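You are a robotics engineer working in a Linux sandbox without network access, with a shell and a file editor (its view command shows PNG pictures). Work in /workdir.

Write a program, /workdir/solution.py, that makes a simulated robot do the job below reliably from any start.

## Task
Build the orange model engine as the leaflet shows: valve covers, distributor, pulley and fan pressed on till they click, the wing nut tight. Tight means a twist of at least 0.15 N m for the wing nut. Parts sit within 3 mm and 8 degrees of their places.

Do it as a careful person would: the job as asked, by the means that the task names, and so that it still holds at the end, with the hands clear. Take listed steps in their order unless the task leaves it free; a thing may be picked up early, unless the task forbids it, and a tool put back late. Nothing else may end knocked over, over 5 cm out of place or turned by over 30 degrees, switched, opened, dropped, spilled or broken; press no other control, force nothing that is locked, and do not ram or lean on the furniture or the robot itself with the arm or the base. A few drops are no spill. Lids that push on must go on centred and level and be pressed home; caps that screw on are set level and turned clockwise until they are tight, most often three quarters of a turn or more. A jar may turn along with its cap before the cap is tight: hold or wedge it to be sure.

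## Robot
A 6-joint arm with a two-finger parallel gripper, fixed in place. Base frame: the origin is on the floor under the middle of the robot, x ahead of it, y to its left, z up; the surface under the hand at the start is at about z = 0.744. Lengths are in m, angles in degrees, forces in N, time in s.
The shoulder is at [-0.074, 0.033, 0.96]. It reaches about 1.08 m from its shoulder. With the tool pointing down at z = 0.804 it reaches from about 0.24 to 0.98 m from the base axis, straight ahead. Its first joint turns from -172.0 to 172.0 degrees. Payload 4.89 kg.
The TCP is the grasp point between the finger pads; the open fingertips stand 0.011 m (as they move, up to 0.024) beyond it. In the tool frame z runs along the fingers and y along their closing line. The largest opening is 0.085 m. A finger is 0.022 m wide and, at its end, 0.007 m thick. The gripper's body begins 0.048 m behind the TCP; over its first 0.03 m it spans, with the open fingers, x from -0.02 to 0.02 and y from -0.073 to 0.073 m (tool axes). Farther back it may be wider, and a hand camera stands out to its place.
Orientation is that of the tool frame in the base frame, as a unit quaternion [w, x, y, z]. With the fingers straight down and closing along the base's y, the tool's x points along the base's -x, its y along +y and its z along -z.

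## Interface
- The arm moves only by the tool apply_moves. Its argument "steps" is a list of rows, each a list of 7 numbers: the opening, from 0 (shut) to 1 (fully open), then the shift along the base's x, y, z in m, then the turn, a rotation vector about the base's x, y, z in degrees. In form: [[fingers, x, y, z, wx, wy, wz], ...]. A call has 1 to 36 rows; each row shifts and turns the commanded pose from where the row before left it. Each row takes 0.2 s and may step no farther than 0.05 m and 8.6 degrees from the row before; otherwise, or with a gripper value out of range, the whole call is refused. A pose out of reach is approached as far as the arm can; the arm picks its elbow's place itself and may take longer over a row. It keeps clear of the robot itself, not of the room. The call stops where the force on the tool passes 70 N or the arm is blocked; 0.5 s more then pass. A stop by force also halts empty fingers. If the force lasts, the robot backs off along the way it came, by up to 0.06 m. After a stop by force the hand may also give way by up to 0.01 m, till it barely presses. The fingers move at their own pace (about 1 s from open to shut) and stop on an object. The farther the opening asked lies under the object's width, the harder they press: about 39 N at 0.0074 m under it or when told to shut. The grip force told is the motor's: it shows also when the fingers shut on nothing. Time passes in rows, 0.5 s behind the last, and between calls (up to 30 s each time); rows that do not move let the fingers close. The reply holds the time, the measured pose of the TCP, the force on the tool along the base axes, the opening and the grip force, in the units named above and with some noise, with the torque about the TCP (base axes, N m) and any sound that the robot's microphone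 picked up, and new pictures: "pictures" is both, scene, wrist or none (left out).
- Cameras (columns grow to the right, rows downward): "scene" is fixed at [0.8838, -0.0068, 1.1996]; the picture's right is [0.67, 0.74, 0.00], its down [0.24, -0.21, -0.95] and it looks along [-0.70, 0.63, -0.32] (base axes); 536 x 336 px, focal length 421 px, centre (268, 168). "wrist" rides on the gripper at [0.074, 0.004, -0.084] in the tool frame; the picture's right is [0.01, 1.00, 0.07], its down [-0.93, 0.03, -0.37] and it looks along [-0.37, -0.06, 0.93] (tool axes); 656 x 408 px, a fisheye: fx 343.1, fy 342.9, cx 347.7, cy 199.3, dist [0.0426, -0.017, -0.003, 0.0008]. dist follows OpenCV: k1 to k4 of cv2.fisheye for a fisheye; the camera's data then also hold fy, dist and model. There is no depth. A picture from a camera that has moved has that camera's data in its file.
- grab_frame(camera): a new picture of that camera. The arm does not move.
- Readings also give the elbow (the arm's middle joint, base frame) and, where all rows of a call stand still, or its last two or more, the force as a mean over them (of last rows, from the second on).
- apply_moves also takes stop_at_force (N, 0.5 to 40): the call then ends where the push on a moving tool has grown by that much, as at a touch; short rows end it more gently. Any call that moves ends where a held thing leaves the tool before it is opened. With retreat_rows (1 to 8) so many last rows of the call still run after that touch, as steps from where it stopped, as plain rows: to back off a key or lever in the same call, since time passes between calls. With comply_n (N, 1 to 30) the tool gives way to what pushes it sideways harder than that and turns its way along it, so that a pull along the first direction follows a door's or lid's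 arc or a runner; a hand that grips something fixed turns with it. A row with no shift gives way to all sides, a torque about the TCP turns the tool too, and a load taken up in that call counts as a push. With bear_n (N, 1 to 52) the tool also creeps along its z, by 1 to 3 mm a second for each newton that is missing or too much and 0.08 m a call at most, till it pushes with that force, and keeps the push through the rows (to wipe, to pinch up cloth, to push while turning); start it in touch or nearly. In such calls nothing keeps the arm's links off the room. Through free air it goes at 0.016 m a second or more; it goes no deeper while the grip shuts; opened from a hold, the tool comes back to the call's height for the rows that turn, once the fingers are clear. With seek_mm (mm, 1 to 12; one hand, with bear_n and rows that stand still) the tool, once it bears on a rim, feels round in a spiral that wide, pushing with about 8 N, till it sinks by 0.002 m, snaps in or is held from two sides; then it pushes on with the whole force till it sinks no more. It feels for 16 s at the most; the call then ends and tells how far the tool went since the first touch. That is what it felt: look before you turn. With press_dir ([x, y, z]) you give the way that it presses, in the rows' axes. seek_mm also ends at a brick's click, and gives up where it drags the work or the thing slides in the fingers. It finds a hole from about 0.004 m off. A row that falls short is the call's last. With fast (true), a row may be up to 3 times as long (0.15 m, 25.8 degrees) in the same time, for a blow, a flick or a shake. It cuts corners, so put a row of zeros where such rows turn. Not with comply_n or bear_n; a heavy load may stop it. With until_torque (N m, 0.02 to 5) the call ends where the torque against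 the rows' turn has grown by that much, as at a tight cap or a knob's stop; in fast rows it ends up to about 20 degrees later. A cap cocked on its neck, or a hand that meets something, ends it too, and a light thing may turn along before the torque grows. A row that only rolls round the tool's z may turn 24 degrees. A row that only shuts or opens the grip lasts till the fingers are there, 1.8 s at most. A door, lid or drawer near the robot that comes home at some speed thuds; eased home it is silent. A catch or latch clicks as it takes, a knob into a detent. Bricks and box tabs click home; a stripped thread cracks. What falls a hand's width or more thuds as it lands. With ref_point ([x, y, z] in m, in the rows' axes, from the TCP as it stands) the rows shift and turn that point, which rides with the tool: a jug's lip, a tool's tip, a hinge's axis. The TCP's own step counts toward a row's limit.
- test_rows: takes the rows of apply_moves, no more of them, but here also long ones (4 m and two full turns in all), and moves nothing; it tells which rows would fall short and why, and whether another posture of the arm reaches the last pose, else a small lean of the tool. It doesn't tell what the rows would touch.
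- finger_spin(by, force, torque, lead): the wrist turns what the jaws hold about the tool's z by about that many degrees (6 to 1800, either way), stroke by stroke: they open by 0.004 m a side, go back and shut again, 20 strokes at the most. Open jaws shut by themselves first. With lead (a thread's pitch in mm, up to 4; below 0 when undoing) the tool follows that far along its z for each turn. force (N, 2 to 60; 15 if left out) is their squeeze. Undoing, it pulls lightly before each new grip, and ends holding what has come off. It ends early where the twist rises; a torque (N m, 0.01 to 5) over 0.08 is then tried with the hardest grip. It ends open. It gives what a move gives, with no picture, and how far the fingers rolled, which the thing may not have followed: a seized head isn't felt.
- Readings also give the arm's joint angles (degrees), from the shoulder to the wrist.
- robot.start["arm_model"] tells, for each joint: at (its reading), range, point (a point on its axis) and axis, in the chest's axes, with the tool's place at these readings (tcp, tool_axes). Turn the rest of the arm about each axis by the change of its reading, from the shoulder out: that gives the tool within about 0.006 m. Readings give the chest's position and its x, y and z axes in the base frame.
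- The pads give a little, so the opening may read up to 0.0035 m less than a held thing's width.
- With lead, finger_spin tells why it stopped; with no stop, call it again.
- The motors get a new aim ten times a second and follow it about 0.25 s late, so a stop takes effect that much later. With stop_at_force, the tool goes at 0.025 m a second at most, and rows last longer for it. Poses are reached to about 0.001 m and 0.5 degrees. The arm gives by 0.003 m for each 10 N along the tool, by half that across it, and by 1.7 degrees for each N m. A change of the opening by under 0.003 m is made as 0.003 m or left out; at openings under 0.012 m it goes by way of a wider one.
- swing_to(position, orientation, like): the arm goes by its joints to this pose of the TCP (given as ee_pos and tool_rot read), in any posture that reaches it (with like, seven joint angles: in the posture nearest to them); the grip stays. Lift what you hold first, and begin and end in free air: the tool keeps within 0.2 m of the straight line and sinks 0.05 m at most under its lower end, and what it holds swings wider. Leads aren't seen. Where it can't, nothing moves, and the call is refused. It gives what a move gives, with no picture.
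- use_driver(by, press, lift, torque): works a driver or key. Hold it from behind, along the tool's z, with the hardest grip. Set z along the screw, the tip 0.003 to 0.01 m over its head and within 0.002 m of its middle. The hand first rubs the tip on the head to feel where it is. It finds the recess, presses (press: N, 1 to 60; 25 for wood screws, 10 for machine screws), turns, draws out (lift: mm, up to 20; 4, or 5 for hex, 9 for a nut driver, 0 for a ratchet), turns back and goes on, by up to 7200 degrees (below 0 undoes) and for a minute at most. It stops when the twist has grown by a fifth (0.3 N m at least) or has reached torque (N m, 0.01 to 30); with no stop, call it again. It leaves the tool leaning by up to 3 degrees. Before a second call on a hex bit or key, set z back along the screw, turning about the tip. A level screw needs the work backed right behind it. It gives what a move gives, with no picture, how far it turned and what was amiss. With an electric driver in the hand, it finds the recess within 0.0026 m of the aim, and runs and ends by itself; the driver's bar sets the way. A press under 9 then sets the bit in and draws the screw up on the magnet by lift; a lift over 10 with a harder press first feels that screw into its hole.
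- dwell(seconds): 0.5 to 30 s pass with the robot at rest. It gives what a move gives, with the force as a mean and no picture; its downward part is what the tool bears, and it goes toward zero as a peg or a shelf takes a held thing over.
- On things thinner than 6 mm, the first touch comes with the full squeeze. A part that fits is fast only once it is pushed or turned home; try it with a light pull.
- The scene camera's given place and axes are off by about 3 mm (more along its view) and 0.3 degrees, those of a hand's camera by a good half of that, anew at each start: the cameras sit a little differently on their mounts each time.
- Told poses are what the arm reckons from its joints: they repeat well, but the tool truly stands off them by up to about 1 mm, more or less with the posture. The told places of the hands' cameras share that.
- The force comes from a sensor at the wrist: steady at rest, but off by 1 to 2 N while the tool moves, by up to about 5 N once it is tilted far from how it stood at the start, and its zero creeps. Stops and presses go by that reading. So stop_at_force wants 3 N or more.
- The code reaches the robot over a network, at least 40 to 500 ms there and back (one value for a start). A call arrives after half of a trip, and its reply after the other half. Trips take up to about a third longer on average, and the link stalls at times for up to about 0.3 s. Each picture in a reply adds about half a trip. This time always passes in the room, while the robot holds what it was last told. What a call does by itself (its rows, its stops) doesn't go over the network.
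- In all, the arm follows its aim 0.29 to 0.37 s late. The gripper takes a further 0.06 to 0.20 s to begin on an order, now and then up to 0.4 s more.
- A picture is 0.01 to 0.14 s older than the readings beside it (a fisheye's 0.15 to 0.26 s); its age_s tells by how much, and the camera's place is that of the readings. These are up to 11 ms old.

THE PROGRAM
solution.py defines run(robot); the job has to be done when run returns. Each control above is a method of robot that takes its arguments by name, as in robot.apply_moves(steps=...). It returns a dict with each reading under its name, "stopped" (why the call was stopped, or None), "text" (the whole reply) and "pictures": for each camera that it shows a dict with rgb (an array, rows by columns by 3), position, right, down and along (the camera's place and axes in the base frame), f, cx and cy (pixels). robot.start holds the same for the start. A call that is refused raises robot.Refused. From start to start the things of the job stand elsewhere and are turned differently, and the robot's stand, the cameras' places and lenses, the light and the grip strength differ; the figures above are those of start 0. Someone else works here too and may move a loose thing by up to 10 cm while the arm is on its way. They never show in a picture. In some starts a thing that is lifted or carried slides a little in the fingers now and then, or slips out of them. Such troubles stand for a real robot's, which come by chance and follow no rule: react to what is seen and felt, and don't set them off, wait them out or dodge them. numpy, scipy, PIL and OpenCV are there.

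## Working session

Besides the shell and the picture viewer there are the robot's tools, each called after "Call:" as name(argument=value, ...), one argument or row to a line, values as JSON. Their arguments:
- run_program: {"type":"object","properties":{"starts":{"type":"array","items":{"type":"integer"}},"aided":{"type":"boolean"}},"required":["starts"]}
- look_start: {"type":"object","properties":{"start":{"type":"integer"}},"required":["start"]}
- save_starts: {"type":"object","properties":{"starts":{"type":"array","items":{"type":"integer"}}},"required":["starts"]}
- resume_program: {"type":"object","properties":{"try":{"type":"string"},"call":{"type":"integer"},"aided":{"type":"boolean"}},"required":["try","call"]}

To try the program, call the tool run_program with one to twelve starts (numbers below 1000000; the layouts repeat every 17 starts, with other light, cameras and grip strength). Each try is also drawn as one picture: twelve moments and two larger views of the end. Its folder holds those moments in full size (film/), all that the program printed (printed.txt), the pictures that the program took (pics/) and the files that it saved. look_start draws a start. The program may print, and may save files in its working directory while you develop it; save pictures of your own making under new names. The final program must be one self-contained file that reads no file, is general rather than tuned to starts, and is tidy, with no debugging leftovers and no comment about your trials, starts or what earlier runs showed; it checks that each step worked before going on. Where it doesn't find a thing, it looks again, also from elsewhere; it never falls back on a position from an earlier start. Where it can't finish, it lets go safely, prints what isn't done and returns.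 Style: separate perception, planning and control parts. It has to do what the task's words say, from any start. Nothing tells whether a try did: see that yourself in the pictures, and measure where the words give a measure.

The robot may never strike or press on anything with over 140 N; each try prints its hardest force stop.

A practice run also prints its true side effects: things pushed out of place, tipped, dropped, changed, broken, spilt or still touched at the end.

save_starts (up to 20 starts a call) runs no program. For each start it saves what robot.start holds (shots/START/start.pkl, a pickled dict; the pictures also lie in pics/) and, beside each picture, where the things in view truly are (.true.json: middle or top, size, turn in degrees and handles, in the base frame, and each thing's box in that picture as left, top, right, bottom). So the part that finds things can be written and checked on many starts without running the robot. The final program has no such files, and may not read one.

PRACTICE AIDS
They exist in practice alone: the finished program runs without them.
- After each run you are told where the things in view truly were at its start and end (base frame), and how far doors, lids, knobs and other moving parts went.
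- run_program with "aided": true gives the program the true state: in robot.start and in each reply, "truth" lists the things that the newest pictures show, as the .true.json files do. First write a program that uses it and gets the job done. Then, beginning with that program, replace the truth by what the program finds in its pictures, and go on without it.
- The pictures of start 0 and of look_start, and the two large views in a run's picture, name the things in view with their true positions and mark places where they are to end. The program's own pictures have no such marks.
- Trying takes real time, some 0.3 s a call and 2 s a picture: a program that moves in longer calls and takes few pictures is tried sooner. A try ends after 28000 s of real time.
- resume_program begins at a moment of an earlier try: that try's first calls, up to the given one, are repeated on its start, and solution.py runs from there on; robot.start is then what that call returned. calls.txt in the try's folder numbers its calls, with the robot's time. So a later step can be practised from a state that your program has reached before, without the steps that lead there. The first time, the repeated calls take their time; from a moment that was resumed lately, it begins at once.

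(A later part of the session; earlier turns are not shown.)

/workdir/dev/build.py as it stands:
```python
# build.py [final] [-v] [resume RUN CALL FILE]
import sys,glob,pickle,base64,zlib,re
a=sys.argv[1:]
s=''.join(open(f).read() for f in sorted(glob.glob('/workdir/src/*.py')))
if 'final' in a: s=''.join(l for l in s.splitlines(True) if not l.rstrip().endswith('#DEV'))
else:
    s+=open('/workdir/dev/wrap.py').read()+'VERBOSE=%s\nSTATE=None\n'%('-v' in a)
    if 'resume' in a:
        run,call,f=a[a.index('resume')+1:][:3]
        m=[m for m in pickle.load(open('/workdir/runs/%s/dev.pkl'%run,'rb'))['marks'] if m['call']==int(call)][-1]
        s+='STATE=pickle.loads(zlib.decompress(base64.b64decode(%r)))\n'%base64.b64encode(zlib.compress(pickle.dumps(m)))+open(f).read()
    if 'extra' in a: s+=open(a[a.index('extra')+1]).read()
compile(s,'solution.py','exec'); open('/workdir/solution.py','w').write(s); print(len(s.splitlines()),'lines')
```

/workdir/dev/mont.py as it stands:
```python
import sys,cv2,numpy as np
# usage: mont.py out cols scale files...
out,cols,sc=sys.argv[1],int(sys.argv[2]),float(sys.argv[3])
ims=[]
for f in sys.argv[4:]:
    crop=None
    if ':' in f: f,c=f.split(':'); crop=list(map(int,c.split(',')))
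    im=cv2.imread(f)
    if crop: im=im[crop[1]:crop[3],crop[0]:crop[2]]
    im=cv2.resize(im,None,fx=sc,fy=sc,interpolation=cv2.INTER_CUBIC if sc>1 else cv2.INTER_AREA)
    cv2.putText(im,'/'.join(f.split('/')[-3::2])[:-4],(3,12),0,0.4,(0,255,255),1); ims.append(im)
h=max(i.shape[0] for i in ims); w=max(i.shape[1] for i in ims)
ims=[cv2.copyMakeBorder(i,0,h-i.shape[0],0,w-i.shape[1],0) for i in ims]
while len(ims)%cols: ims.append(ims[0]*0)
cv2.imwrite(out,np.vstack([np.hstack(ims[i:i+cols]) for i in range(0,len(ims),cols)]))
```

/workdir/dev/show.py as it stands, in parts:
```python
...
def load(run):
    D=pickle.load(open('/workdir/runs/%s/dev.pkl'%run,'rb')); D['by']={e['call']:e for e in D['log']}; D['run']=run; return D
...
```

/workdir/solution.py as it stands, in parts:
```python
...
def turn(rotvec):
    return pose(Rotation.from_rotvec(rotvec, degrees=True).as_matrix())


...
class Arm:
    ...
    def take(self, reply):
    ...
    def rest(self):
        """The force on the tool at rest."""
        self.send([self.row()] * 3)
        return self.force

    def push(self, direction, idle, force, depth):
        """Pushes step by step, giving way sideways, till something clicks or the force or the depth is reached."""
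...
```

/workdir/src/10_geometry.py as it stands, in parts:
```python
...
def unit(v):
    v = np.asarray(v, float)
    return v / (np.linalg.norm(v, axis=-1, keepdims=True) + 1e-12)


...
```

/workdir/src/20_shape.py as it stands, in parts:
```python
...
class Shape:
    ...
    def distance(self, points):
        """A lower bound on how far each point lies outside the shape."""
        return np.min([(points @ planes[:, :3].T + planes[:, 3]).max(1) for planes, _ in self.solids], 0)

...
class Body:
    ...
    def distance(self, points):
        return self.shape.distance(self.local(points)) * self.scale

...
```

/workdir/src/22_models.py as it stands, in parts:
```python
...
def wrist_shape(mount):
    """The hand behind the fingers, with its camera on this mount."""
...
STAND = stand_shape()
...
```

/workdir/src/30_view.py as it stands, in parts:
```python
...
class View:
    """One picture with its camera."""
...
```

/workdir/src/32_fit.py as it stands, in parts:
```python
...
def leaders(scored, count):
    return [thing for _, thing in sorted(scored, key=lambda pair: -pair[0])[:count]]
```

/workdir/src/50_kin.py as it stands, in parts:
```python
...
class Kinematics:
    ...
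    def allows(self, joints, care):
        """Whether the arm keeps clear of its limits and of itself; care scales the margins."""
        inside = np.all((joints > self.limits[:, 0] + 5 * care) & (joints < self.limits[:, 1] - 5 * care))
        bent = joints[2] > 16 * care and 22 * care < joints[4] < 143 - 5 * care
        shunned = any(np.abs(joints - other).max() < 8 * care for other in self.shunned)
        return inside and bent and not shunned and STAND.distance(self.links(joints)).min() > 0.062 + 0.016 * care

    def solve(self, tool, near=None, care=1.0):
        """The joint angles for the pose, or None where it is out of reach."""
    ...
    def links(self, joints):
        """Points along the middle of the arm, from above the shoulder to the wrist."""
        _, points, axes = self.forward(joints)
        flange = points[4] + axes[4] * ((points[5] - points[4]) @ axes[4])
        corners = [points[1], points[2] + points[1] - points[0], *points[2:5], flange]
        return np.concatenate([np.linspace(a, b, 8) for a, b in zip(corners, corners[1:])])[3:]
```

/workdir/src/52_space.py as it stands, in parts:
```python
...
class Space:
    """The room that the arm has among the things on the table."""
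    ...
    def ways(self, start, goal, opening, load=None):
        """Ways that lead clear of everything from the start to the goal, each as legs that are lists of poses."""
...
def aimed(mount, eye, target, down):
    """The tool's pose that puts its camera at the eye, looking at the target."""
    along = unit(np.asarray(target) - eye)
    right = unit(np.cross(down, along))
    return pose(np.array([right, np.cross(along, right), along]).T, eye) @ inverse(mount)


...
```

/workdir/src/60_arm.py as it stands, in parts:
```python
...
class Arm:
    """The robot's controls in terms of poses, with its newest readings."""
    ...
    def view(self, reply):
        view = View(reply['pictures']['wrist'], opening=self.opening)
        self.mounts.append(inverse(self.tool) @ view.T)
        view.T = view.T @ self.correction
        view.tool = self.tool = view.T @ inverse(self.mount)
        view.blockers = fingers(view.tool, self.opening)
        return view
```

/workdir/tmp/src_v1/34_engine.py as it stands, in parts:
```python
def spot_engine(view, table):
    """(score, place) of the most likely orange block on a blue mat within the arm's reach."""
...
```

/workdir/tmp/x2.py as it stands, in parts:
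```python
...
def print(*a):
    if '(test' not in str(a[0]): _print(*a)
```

```bash
cd /workdir && cat src/52_space.py; grep -n "STAND" -B1 -A4 src/22_models.py; cat > tmp/o9.py <<'E'
exec(open('/workdir/dev/off.py').read())
for n in sys.argv[1:]:
    st=pickle.load(open('/workdir/shots/%s/start.pkl'%n,'rb'))
    class R: start=st
    arm=Arm(R); k=arm.kinematics; j=k.solve(arm.tool,care=0)
    print(n,st['ee_pos'],st['joint angles'],j,[k.allows(j,c) for c in (0,.3,.6,1)],STAND.distance(k.links(j)).min())
E
python tmp/o9.py 115 13 30
```

```text
def gap(a, b, reach=0.03):
    """How far two bodies are apart, up to the reach."""
    return min(other.within(one.world(one.shape.cloud), reach).min() for one, other in ((a, b), (b, a)))


class Space:
    """The room that the arm has among the things on the table."""

    AMPLE = 8 * MM
    DETOURS = [(0, 0, 0), (3, 0.03, 0), (5, 0, 2.5), (6, 0.03, 0), (10, 0, 2.5)]

    def __init__(self, kinematics, wrist, table, things):
        self.kinematics, self.wrist, self.table, self.things = kinematics, wrist, table, things

    def room(self, tool, opening, joints, load=None):
        """How much more clearance the hand has than it needs; the load is a body in the tool's frame."""
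        ends, links = fingers(tool, opening)
        pieces = [(ends, 1 * MM), (links, 2.5 * MM), (Body(self.wrist, tool), 4 * MM)]
        if load is not None:
            pieces.append((load.at(tool @ load.T), 1 * MM))
        arm = self.kinematics.links(joints)
        least = min([arm[:, 2].min() - self.table] + [thing.distance(arm).min() for thing in self.things]) - 0.07
        for piece, margin in pieces:
            above = piece.world(piece.shape.cloud)[:, 2].min() - self.table
            if piece is ends and above > 0:
                above += self.AMPLE + margin
            least = min([least, above - margin] + [gap(piece, thing) - margin for thing in self.things])
        return least

    def may_fit(self, tools, opening):
        """A quick test of many poses by the corners of the hand."""
        fits = np.ones(len(tools), bool)
        for shape in (self.wrist, *finger_shapes(round(opening / MM))[::-1]):
            for thing in self.things:
                if fits.any():
                    corners = shape.corners() @ tools[fits, :3, :3].transpose(0, 2, 1) + tools[fits, None, :3, 3]
                    clear = thing.within(corners, 1 * MM).min(1) >= 1 * MM
                    fits[fits] = clear & (corners[..., 2].min(1) > self.table)
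        return fits

    def room_along(self, poses, opening, load=None, enough=0.0, care=1.0):
        """The least room at the poses; -1 if one is out of reach. It gives up once there is not enough."""
        least, joints = np.inf, None
        for tool in poses:
            joints = self.kinematics.solve(tool, joints, care)
            least = -1.0 if joints is None else min(least, self.room(tool, opening, joints, load))
            if least < enough:
                break
        return least

    def ways(self, start, goal, opening, load=None):
        """Ways that lead clear of everything from the start to the goal, each as legs that are lists of poses."""
        first, last = self.kinematics.solve(start, care=0), self.kinematics.solve(goal, care=0.4)
        if first is None or last is None:
            return
        tightest = min(self.room(start, opening, first, load), self.room(goal, opening, last, load))
        margins = [min(0.015, tightest - MM)] if len(self.crossing(start, goal)) <= 1 else [0.015, 0.006]
        low, high = sorted((start[2, 3], goal[2, 3]))
        levels = [low, *(high + np.arange(0, 0.31, 0.03))]
        care = 0.3 * self.kinematics.allows(first, 0.3)
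        for detour, needed, level in itertools.product(self.DETOURS, margins, levels):
            up, down = ([T] + self.kinematics.ascent(T, level - T[2, 3]) for T in (start, goal))
            out, back = (self.detour(T, *detour) for T in (up[-1], down[-1]))
            between = self.crossing(out[-1], back[-1])
            if between is not None:
                across = out[1:] + between + back[::-1]
                if self.room_along([T for T in across if T is not goal], opening, load, needed, care) >= needed:
                    yield [leg for leg in (up[1:], across, down[-2::-1]) if leg]

    def detour(self, tool, count, inward, around):
        """The pose, and steps from it toward the middle of the arm's reach: straight inward, or around the base."""
        step = shift(inward * unit((0.5 * X - tool[:3, 3]) * [1, 1, 0]))
        step = step @ about(self.kinematics.points[0], -around * np.sign(tool[1, 3]) * Z)
        return [tool] + [np.linalg.matrix_power(step, k) @ tool for k in range(1, count + 1)]

    def crossing(self, start, goal):
        """The poses on the line between two, turned as the joints would turn them; None if one is out of reach."""
        first, last = (self.kinematics.solve(T, care=0) for T in (start, goal))
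        if first is None or last is None:
            return None
        line = goal[:3, 3] - start[:3, 3]
        count = int(max(np.linalg.norm(line) / 0.03, np.abs(last - first).max() / 7)) + 1
        return [pose(self.kinematics.forward(first + share * (last - first))[0][:3, :3], start[:3, 3] + share * line)
                for share in np.arange(1, count) / count]

    def open_above(self, tool, opening, load=None):
        """The least room that the hand has as it rises from this pose."""
        return self.room_along([tool] + self.kinematics.ascent(tool, 0.14), opening, load, care=0.5)

    def freedom(self, places):
        """How far from each place on the table a hand that leans any way stays clear of things."""
        return np.min([thing.distance(places + z * Z) - 0.8 * z for thing in self.things for z in (0.01, 0.07)], 0)


def aimed(mount, eye, target, down):
    """The tool's pose that puts its camera at the eye, looking at the target."""
    along = unit(np.asarray(target) - eye)
    right = unit(np.cross(down, along))
    return pose(np.array([right, np.cross(along, right), along]).T, eye) @ inverse(mount)


def viewpoint(space, mount, target, distance, yaw, opening, direction, clear):
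    """A free pose from which the camera sees the target, as near as may be to what is asked; or None."""
    slants = [0 * X] + [tilt * turn(a * Z)[:3, 0] for tilt in (15, 30) for a in range(0, 360, 45)]
    choices = sorted(itertools.product((0, 0.04, 0.08, 0.13, 0.19), slants, (0, 45, -45, 90, -90, 135, -135, 180)),
                     key=lambda choice: choice[0] / 0.05 + np.linalg.norm(choice[1]) / 20 + abs(choice[2]) / 90)
    screens = [thing for thing in space.things if clear and thing.distance(target[None])[0] > 3 * MM]
    for farther, slant, swing in choices:
        eye = target + (distance + farther) * apply(turn(slant), unit(direction))
        tool = aimed(mount, eye, target, turn((yaw + swing) * Z)[:3, 0])
        outset = target + 0.025 * unit(eye - target)
        if space.room_along([tool], opening) > 0.012 and space.open_above(tool, opening) > 0.012 \
                and not any(thing.hides(outset[None], eye, 5 * MM)[0] for thing in screens):
            return tool
    return None
77-ENGINE = engine_shape()
78:STAND = stand_shape()
79-NEIGHBOURS = Shape(10.0).box((-500, 0), (-100, 130), (0, 100), edges=False)
80-LEAFLET = Shape(5.0).box((-1000, 0), (0, 305), (-10, 0), turn(LEAFLET_SLOPE * X), edges=False)
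115 [-0.2035, -0.7485, 1.1609] [-119.1, 51.6, 0.0, 11.2, 62.9, 90.1, -118.9] [-119.1    51.64   11.17   62.88   90.07 -118.99] [True, True, True, False] 0.0972755257176944
13 [0.384, -0.289, 1.0657] [-59.6, -9.8, 0.0, 110.3, 100.4, 90.1, -59.7] [-59.6   -9.79 110.27 100.53  90.15 -59.72] [True, True, True, True] 0.17979325723139242
30 [0.0756, -0.5929, 1.1076] [-101.5, 11.8, 0.0, 82.1, 93.9, 90.0, -101.5] [-101.53   11.76   82.11   93.87   90.   -101.52] [True, True, True, True] 0.08460431493680115
```

```bash
cd /workdir && sed -n '/def stand_shape/,/^$/p' src/22_models.py; cat > tmp/o9.py <<'E'
exec(open('/workdir/dev/off.py').read())
for n in sys.argv[1:]:
    st=pickle.load(open('/workdir/shots/%s/start.pkl'%n,'rb'))
    class R: start=st
    arm=Arm(R); k=arm.kinematics; j=k.solve(arm.tool,care=0)
    spots = [spot_engine(view, .744) for view in (View(st['pictures']['scene']), arm.view(st))]
    print(n,spots)
    overhead = Space(k, wrist_shape(arm.mount), .744 + 0.27, [])
    for place in leaders(spots,2):
        outward = unit(place * [1, 1, 0])
        tool = aimed(arm.mount, place - 0.1 * outward + 0.43 * Z, place + 0.05 * Z, outward)
        print(tool[:3,3],k.solve(tool,care=0),k.solve(tool,care=.4))
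        W=list(overhead.ways(arm.tool,tool,arm.opening)); print(len(W))
        if W:
            for T in [T for leg in W[0] for T in leg]:
                q=k.solve(T,care=0); print(T[:3,3],q,STAND.distance(k.links(q)).min())
        break
E
python tmp/o9.py 115
```

```text
def stand_shape():
    """The robot's own stand in the base frame: its platform, its column and its mast."""
    shape = Shape().box((-300, 100), both(240), (600, 800), edges=False)
    shape.lathe([(95, 700), (95, 930)], shift(60 * X), edges=False)
    return shape.lathe([(37, 700), (37, 1700)], shift((-90, -160, 0)), edges=False)

115 [(0.23965463042259216, array([ 0.05, -0.8 ,  0.74])), (0.20009011030197144, array([ 0.16, -0.62,  0.74]))]
[ 0.04 -0.76  1.07] [-100.16   48.19   29.01   66.64   94.08  -12.16] [-100.16   48.19   29.01   66.64   94.08  -12.16]
0
```

```bash
cd /workdir && ls runs/035_start121/pics/*.png | wc -l; ls runs/035_start121/pics/*.png | xargs -n1 basename | tr '\n' ' ' | sed 's/_wrist.png//g'; echo; grep -v "apply_moves$" runs/035_start121/calls.txt | grep -v test_rows | tail -12 | cut -c1-200; ls runs/035_start116/pics/*.png | xargs -n1 basename | tr '\n' ' ' | sed 's/_wrist.png//g'; echo; grep -v "apply_moves$" runs/035_start116/calls.txt | grep -v test_rows | tail -22 | cut -c1-120
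```

```text
102
000_scene.png 000 003 009 013 016 020 024 028 032 037 041 046 052 057 069 074 077 082 087 090 098 101 106 109 113 118 122 126 131 141 147 150 154 159 163 166 172 181 185 188 192 197 201 204 210 221 226 229 232 237 241 245 251 264 281 286 289 292 297 301 304 309 322 325 328 333 337 340 343 346 349 352 356 359 362 366 370 373 376 381 385 388 391 394 397 401 404 407 411 415 418 421 424 427 430 433 437 440 444 447 450 
000_scene.png 000 003 009 013 016 020 024 027 031 037 043 047 052 057 061 067 070 075 079 082 087 092 096 101 116 122 126 129 134 138 142 147 160 165 168 172 176 181 192 195 199 203 207 211 218 232 251 256 259 262 267 271 274 279 291 295 299 302 306 310 314 319 332 337 340 343 348 352 362 365 369 373 377 388 391 394 397 400 403 406 411 414 417 421 425 428 431 434 437 440 444 447 450 453 457 462 465 468 471 474 477 480 484 487 490 
```

View /workdir/runs/035_start121/film.png

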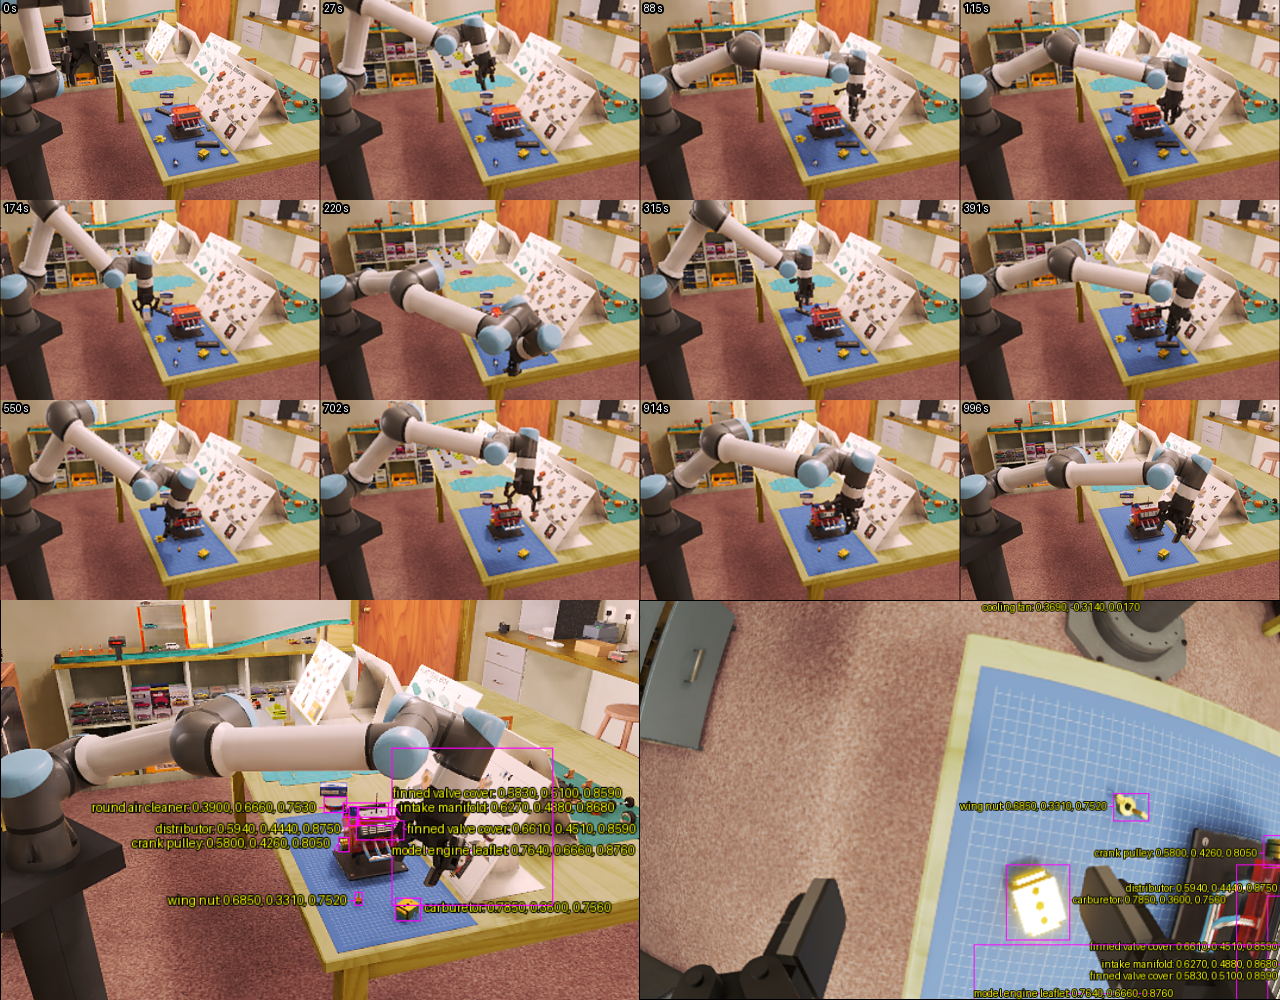

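```bash
cd /workdir && P=runs/035_start121/pics; python dev/mont.py tmp/m.png 3 0.65 $P/286_wrist.png $P/297_wrist.png $P/301_wrist.png $P/304_wrist.png $P/309_wrist.png $P/322_wrist.png $P/325_wrist.png $P/328_wrist.png $P/340_wrist.png; sed -n 268,296p runs/035_start121/calls.txt | tr '\n' ';'
```

```text
268 603.9 s apply_moves;269 605.9 s apply_moves;270 607.6 s apply_moves;271 609.1 s apply_moves;272 610.6 s apply_moves;273 612.2 s apply_moves;274 613.7 s apply_moves;275 615.2 s apply_moves;276 616.8 s apply_moves;277 618.3 s apply_moves;278 619.9 s apply_moves;279 621.8 s apply_moves;280 622.9 s apply_moves;281 623.5 s test_rows;282 625.5 s apply_moves;283 626.6 s apply_moves;284 627.5 s test_rows;285 630.2 s apply_moves;286 631.4 s apply_moves;287 634.3 s apply_moves;288 635.5 s apply_moves;289 635.7 s test_rows;290 639.6 s apply_moves;291 640.7 s apply_moves;292 641.0 s test_rows;293 648.0 s apply_moves;294 649.1 s apply_moves;295 649.3 s test_rows;296 652.5 s apply_moves;
```

View /workdir/tmp/m.png

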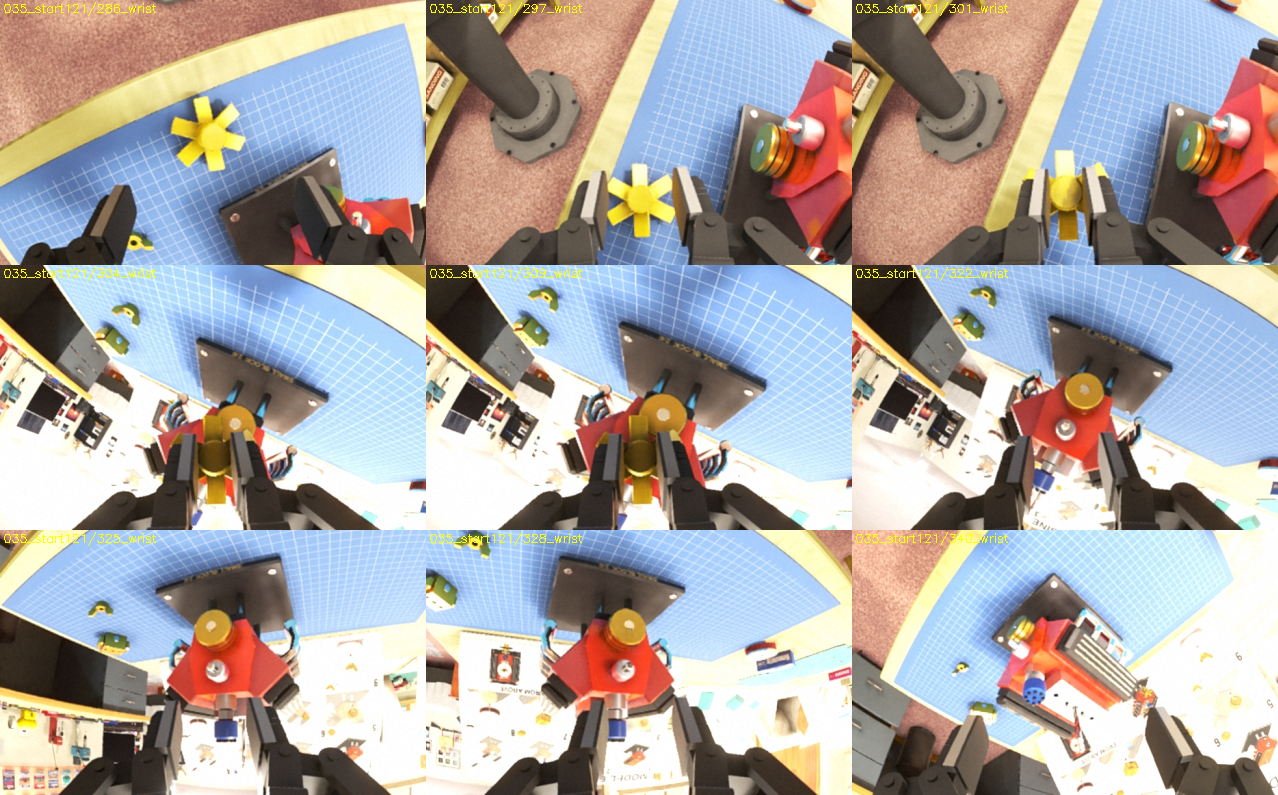

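```bash
cd /workdir && sed -n 259,268p runs/035_start121/calls.txt | tr '\n' ';'; python dev/build.py final; cat >> solution.py <<'E'

def run(robot):
    np.set_printoptions(precision=1, suppress=True)
    class A(Arm):
        def __init__(s, robot):
            s.robot=robot; s.clicks=0; s.take(robot.start); s.grip=0.0
        def send(s, rows, **o):
            r=Arm.send(s, rows, pictures='scene', **o)
            f=[t for t in s.reply.get('truth') or [] if 'fan' in t['name']]
            print(R.T@(s.tool[:3,3]-p0)*1000, R.T@s.force, np.round(R.T@s.torque*100), round(s.opening*1000,1), s.reply.get('heard'), r, f and {k:f[0][k] for k in f[0] if k in('centre','tilt')})
            return r
    R=turn(-37.3*Z)[:3,:3]; p0=np.array(robot.start['ee_pos'])
    arm=A(robot); print(robot.start['text'][:500]); print(robot.start.get('truth') and [t for t in robot.start['truth'] if 'fan' in t['name'] or 'pulley' in t['name']])
    arm.rest()
    arm.push(R[:,1], np.zeros(3), 25, 0.010)
E
```

```text
259 586.8 s apply_moves;260 588.0 s apply_moves;261 588.7 s test_rows;262 594.9 s apply_moves;263 596.0 s apply_moves;264 597.8 s apply_moves;265 599.1 s apply_moves;266 600.3 s apply_moves;267 602.8 s apply_moves;268 603.9 s apply_moves;2138 lines
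```

Call:
resume_program(
  try="035_start121",
  call=267,
  aided=true,
)

```text
start 121: the program ran to its end; ended at 612 s after 6 calls; force stops 0; side effects: v8 fan is still touched; picture: runs/037_start121/film.png
truly, at the start (base frame, m): intake manifold middle [0.409, 0.457, 0.756], turned -133.0 degrees; carburetor middle [0.785, 0.36, 0.756], turned 171.0 degrees; round air cleaner middle [0.39, 0.666, 0.753], turned -56.0 degrees; distributor middle [0.719, 0.252, 0.754], turned -57.0 degrees; finned valve cover middle [0.441, 0.56, 0.753], turned -93.0 degrees; finned valve cover middle [0.762, 0.436, 0.753], turned -54.0 degrees; crank pulley middle [0.847, 0.426, 0.752], turned -141.0 degrees; cooling fan middle [0.576, 0.339, 0.758], turned 44.0 degrees; wing nut middle [0.711, 0.547, 0.752], turned 164.0 degrees
truly, at the end (base frame, m): intake manifold middle [0.627, 0.488, 0.868], turned -38.0 degrees; carburetor middle [0.785, 0.36, 0.756], turned 171.0 degrees; round air cleaner middle [0.39, 0.666, 0.753], turned -56.0 degrees; distributor middle [0.594, 0.444, 0.875], turned -138.0 degrees; finned valve cover middle [0.661, 0.451, 0.859], turned -37.0 degrees; finned valve cover middle [0.583, 0.51, 0.859], turned -37.0 degrees; crank pulley middle [0.58, 0.426, 0.805], turned -37.0 degrees; cooling fan middle [0.57, 0.412, 0.839], turned 142.0 degrees; wing nut middle [0.685, 0.331, 0.752], turned 120.0 degrees; model engine leaflet middle [0.764, 0.666, 0.876], turned -37.0 degrees; boxed car middle [0.336, 0.734, 0.758], turned 36.0 degrees
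truly, parts that move: flat teal box right side turns from 90 (shut) to 0 (open) degrees: 0 at the start, 0 to 0 on the way, 0 at the end; flat teal box right front ear turns from 90 (shut) to 0 (open) degrees: -0 at the start, -0 to -0 on the way, -0 at the end; flat teal box right back ear turns from 90 (shut) to 0 (open) degrees: 0 at the start, 0 to 0 on the way, 0 at the end; flat teal box right lid wing turns from 90 (shut) to 0 (open) degrees: 0 at the start, 0 to 0 on the way, 0 at the end; flat teal box inner wall turns from 90 (shut) to 0 (open) degrees: 0 at the start, 0 to 0 on the way, 0 at the end; flat teal box front wall turns from 90 (shut) to 0 (open) degrees: -0 at the start, -0 to -0 on the way, -0 at the end
t: 602.8
ee_pos: [0.5474, 0.3921, 0.8482]
tool_rot: [0.438, -0.481, 0.758, -0.046]
wrist_force: [-2.8, 0.4, 1.6]
wrist_torque: [-0.31, -0.11, -0.33]
opening: 0.0192
grasp_force: 43.8
joint angles: [26.4, 37.6, 0.0, 127.7, 217.5, 90.0, -38.4]
elbow: [0.289, 0.1221, 1.2969]
joints allow a turn about the tool's z of: [210.0, -130.0]
chest position: [0.0, -0.0, 0.9601]
chest axes: [[1.0, 0.0, 0.0], [0.0, 1.0, 0.0], [0.0, 0.0, 1.0]]
stopped in row 10: the force on the tool changed by as much as was a
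[{'name': 'crank pulley', 'centre': [0.58, 0.426, 0.805], 'size': [0.032, 0.032, 0.015], 'yaw': -37.0, 'tilt': 90, 'foot_top_z': [0.784, 0.825]}, {'name': 'cooling fan', 'centre': [0.569, 0.412, 0.839], 'size': [0.055, 0.054, 0.028], 'yaw': 143.0, 'tilt': 90, 'foot_top_z': [0.812, 0.866]}]
[ 0.1 -0.1  0. ] [-2.3 -1.5  1.7] [-13. -25. -27.] 19.2 None None {'centre': [0.569, 0.412, 0.839], 'tilt': 90}
[-0.1  0.2  0.1] [-1.8 -7.1  1.6] [-19. -28. -36.] 19.2 None None {'centre': [0.569, 0.412, 0.839], 'tilt': 90}
[-0.2  0.2  0.2] [ -0.6 -14.    1.5] [-22. -27. -35.] 19.2 None None {'centre': [0.57, 0.412, 0.839], 'tilt': 90}
[-0.2  0.3  0.2] [ -1.1 -17.3   1.5] [-23. -26. -35.] 19.2 None None {'centre': [0.57, 0.412, 0.839], 'tilt': 90}
[-0.4  0.4  0. ] [  0.6 -24.1   1.6] [-28. -26. -39.] 19.2 None None {'centre': [0.57, 0.412, 0.839], 'tilt': 90}
[-0.5  0.5  0.1] [ -0.6 -29.5   2.3] [-31. -26. -39.] 19.2 None None {'centre': [0.57, 0.412, 0.839], 'tilt': 90}
```

```bash
cd /workdir && cat > solution.py <<'E'
def run(robot):
    def show(r):
        print(r['t'], r['ee_pos'], r['wrist_force'], r['opening'], r.get('heard'), [(t['centre'],t['tilt'],t['yaw']) for t in r.get('truth') or [] if 'fan' in t['name']])
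    show(robot.start)
    robot.grab_frame(camera='wrist')
    show(robot.dwell(seconds=1))
E
```

```text
(no output)
```

Call:
resume_program(
  try="035_start121",
  call=277,
  aided=true,
)

```text
start 121: the program ran to its end; ended at 620 s after 2 calls; force stops 0; side effects: v8 fan is still touched; picture: runs/038_start121/film.png
truly, at the start (base frame, m): intake manifold middle [0.409, 0.457, 0.756], turned -133.0 degrees; carburetor middle [0.785, 0.36, 0.756], turned 171.0 degrees; round air cleaner middle [0.39, 0.666, 0.753], turned -56.0 degrees; distributor middle [0.719, 0.252, 0.754], turned -57.0 degrees; finned valve cover middle [0.441, 0.56, 0.753], turned -93.0 degrees; finned valve cover middle [0.762, 0.436, 0.753], turned -54.0 degrees; crank pulley middle [0.847, 0.426, 0.752], turned -141.0 degrees; cooling fan middle [0.576, 0.339, 0.758], turned 44.0 degrees; wing nut middle [0.711, 0.547, 0.752], turned 164.0 degrees
truly, at the end (base frame, m): intake manifold middle [0.627, 0.488, 0.868], turned -38.0 degrees; carburetor middle [0.785, 0.36, 0.756], turned 171.0 degrees; round air cleaner middle [0.39, 0.666, 0.753], turned -56.0 degrees; distributor middle [0.594, 0.444, 0.875], turned -138.0 degrees; finned valve cover middle [0.661, 0.451, 0.859], turned -37.0 degrees; finned valve cover middle [0.583, 0.51, 0.859], turned -37.0 degrees; crank pulley middle [0.58, 0.426, 0.805], turned -37.0 degrees; cooling fan middle [0.57, 0.412, 0.84], turned 143.0 degrees; wing nut middle [0.685, 0.331, 0.752], turned 120.0 degrees; model engine leaflet middle [0.764, 0.666, 0.876], turned -37.0 degrees; boxed car middle [0.336, 0.734, 0.758], turned 36.0 degrees
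618.3 [0.5475, 0.3922, 0.8489] [-3.3, 0.6, -1.9] 0.0192 None [([0.57, 0.412, 0.84], 90, 143.0)]
620.1 [0.5476, 0.3922, 0.8489] [-3.4, 0.3, -2.6] 0.0192 None [([0.57, 0.412, 0.84], 90, 143.0)]
```

Call:
resume_program(
  try="035_start121",
  call=278,
  aided=true,
)

```text
start 121: the program ran to its end; ended at 622 s after 2 calls; force stops 0; side effects: v8 fan is still touched; picture: runs/039_start121/film.png
truly, at the start (base frame, m): intake manifold middle [0.409, 0.457, 0.756], turned -133.0 degrees; carburetor middle [0.785, 0.36, 0.756], turned 171.0 degrees; round air cleaner middle [0.39, 0.666, 0.753], turned -56.0 degrees; distributor middle [0.719, 0.252, 0.754], turned -57.0 degrees; finned valve cover middle [0.441, 0.56, 0.753], turned -93.0 degrees; finned valve cover middle [0.762, 0.436, 0.753], turned -54.0 degrees; crank pulley middle [0.847, 0.426, 0.752], turned -141.0 degrees; cooling fan middle [0.576, 0.339, 0.758], turned 44.0 degrees; wing nut middle [0.711, 0.547, 0.752], turned 164.0 degrees
truly, at the end (base frame, m): intake manifold middle [0.627, 0.488, 0.868], turned -38.0 degrees; carburetor middle [0.785, 0.36, 0.756], turned 171.0 degrees; round air cleaner middle [0.39, 0.666, 0.753], turned -56.0 degrees; distributor middle [0.594, 0.444, 0.875], turned -138.0 degrees; finned valve cover middle [0.661, 0.451, 0.859], turned -37.0 degrees; finned valve cover middle [0.583, 0.51, 0.859], turned -37.0 degrees; crank pulley middle [0.58, 0.426, 0.805], turned -37.0 degrees; cooling fan middle [0.568, 0.409, 0.837], turned 144.0 degrees; wing nut middle [0.685, 0.331, 0.752], turned 120.0 degrees; model engine leaflet middle [0.764, 0.666, 0.876], turned -37.0 degrees; boxed car middle [0.336, 0.734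, 0.758], turned 36.0 degrees
619.9 [0.5478, 0.3923, 0.8494] [-2.6, 1.4, 1.3] 0.0359 None [([0.568, 0.409, 0.837], 98, 144.0)]
621.6 [0.5477, 0.3923, 0.8494] [-2.5, 1.2, 1.1] 0.0359 None [([0.568, 0.409, 0.837], 98, 144.0)]
```

```bash
cd /workdir && cat > tmp/o10.py <<'E'
import glob,re,collections
R=collections.defaultdict(list)
for f in sorted(glob.glob('/workdir/runs/0[23]*/notes.txt')):
    pend=[]
    for l in open(f):
        w=l.split()
        if len(w)<2: continue
        if w[1]=='push': pend.append('%s/%s%s'%(w[2],w[3],'c' if w[4]=='True' else ''))
        if w[1]=='peck' and ('snap' in l or 'click' in l): pend.append('peck')
        if w[1]=='seated':
            if pend: R[w[2]].append((f.split('/')[3].replace('_start',':'),'+'.join(pend)))
            pend=[]
for k,v in R.items():
    print(k); last=None; s=''
    for r,p in v:
        s+=(' | '+r+' ' if r!=last else ' ')+p; last=r
    print(s)
E
python tmp/o10.py; sed -n '/^def plan_pressing/,/^def /p' src/54_grips.py; sed -n '/^def engine_shape/,/^def /p' src/22_models.py; sed -n 1,12p src/22_models.py
```

```text
distributor
 | 026:14 2.0/22c | 026:15 1.3/15c | 026:3 1.8/19c | 026:6 1.7/21c | 026:9 1.4/16c | 027:35 1.6/26c | 027:36 1.9/23c | 027:39 1.3/15c | 027:42 2.0/22c | 027:47 1.7/21c | 027:55 1.4/20c | 028:44 1.6/11c | 028:45 1.4/18c | 028:47 2.8/19c | 028:50 2.1/25c | 030:106 1.4/12c | 030:112 1.4/16c
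valve
 | 026:14 1.7/23c 1.4/16c | 026:15 1.5/22c 1.7/19c | 026:3 1.4/16c 2.0/27c | 026:6 1.3/10c 1.5/23c | 026:9 1.5/22c 0.3/27 1.2/30c | 027:35 1.2/23c 1.4/24c | 027:36 1.7/20c 1.6/15c | 027:39 1.5/24c 1.2/13c | 027:42 1.0/22c 1.4/24c | 027:47 1.8/22c 1.7/26c | 027:55 1.4/21c 1.6/16c | 028:44 1.4/26c 1.8/18c | 028:45 1.0/18c 1.5/21c | 028:47 2.0/27c 1.4/26c | 028:50 1.4/14c 1.7/28c | 030:106 1.2/24c 1.6/15c | 030:112 0.4/25 1.4/26c 0.6/28 1.3/26c
pulley
 | 026:14 2.0/29c | 026:15 1.6/24c | 026:3 1.4/28c | 026:6 1.6/18c | 026:9 2.2/26c | 027:35 1.5/28c | 027:36 1.3/27c | 027:39 0.6/26 2.0/34c | 027:42 1.4/17c | 027:55 1.6/27c | 028:44 1.5/22c | 028:45 1.7/29c | 028:47 1.7/22c | 028:50 1.5/28c | 030:106 0.9/30 1.5/32c | 030:112 0.6/31 2.1/32c
fan
 | 026:14 1.6/27c | 026:15 1.2/17c | 026:3 1.5/24c | 026:6 1.5/21c | 026:9 0.5/28 1.7/33c | 027:35 1.7/20c | 027:36 1.9/22c | 027:39 1.5/19c | 027:42 1.7/28c | 027:55 0.6/30 1.9/31c | 028:44 1.7/21c | 028:45 1.3/22c | 028:47 1.6/22c | 028:50 1.5/21c | 030:106 1.5/22c | 030:112 1.4/27c
def plan_pressing(space, part):
    """The pose in which the shut fingertips touch the middle of the part's top, or None."""
    axis, top = part.T[:3, 2], part.world(part.shape.bounds[1][2] * Z)
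    uphill = heading(part.T[2, :2]) if axis[2] < 0.99 else 0
    slants = [(0, 0), *itertools.product((15, 30, 45, 58), (0, 20, -20, 40, -40, 80, -80))]
    choices = []
    for (lean, aside), roll in itertools.product(slants, range(0, 360, 90)):
        if any(merit > 1 - lean / 30 for merit, _ in choices):
            break
        rotation = (part.T @ turn((uphill + aside) * Z) @ turn(lean * Y) @ downward(roll))[:3, :3]
        corners = finger_shapes(0)[0].corners() @ rotation.T
        tool = pose(rotation, top - corners[corners @ axis < (corners @ axis).min() + 0.3 * MM].mean(0))
        room = space.room_along([shift(back * axis) @ tool for back in (0, 0.02)], 0.0)
        if room > 0 and space.open_above(shift(0.02 * axis) @ tool, 0.0) > 0:
            askew = lean / 30 + 3 * abs(rotation[:, 1] @ axis) + abs(tool[2, 1])
            choices.append((min(room / space.AMPLE, 1) - askew, tool))
    return next(iter(leaders(choices, 1)), None)


def feeling_pattern(threaded, keyed):
def engine_shape():
    shape = Shape(2.0).box(both(60), (-70, 64.8), (1, 7), bevel=1)
    for x, y in itertools.product(both(49.8), (-59.8, 55.1)):
        shape.hole(3.1, shift((x, y, 7.5)))
    shape.prism([(side * x, z) for x, z in ((23, 46), (28, 70), (21, DECK)) for side in (-1, 1)], both(54))
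    for bank in BANKS:
        shape.box(both(17), both(52), (-30, -0.1), bank, bevel=1.5).patch(both(11), both(46), bank)
    shape.lathe([(7.3, -13), (7.3, 0)], PUMP).lathe([(7.1, -4), (7.1, 0)], CRANK)
    for seat in (PUMP, CRANK, DISTRIBUTOR_SEAT):
        shape.lathe([(2.8, -1), (2.8, 8)], seat, edges=False)
    shape.lathe([(2.4, DECK - 1), (2.4, STUD_TOP)], STUD, edges=False)
    for side in (-1, 1):
        pipes = [(side * x, z) for x, z in ((40, 76), (50, 86), (72, 72), (72, 46), (58, 44))]
        shape.prism(pipes, (-42, 64), edges=False)
    return shape.box(both(22), both(50), (7, 46), edges=False)


def fingertip(opening):


# The engine's frame lies on the mat under the block, with y toward its back and z up.
DECK = 104.0
STUD = shift((0, 8, 0))
STUD_TOP = 168.0
DISTRIBUTOR_SEAT = shift((0, -43, DECK))
BANKS = [turn(a * Z) @ shift((40.1, 0, 100)) @ turn(40 * Y) for a in (0, 180)]
CRANK = shift((0, -56.3, 56.2)) @ turn(90 * X)
PUMP = shift((0, -65.8, 88)) @ turn(90 * X)
LEAFLET_SLOPE = 62.0
WIDEST = 0.085
```

```bash
cd /workdir && P=runs/035_start116/pics; python dev/mont.py tmp/m.png 3 0.65 $P/373_wrist.png $P/377_wrist.png $P/388_wrist.png $P/391_wrist.png $P/397_wrist.png $P/400_wrist.png $P/403_wrist.png $P/406_wrist.png $P/411_wrist.png; sed -n 318,342p runs/035_start116/calls.txt | tr '\n' ';' | sed 's/ s apply_moves//g'
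```

```text
318 687.4;319 688.5;320 691.5 s test_rows;321 696.6;322 697.7;323 698.0 s test_rows;324 701.1;325 702.3;326 707.8;327 708.0 s test_rows;328 711.6;329 712.7;330 715.2;331 716.9;332 718.5;333 719.6;334 720.4 s test_rows;335 725.0;336 726.3;337 728.1;338 729.8;339 731.5;340 745.9;341 746.0 s test_rows;342 748.4;
```

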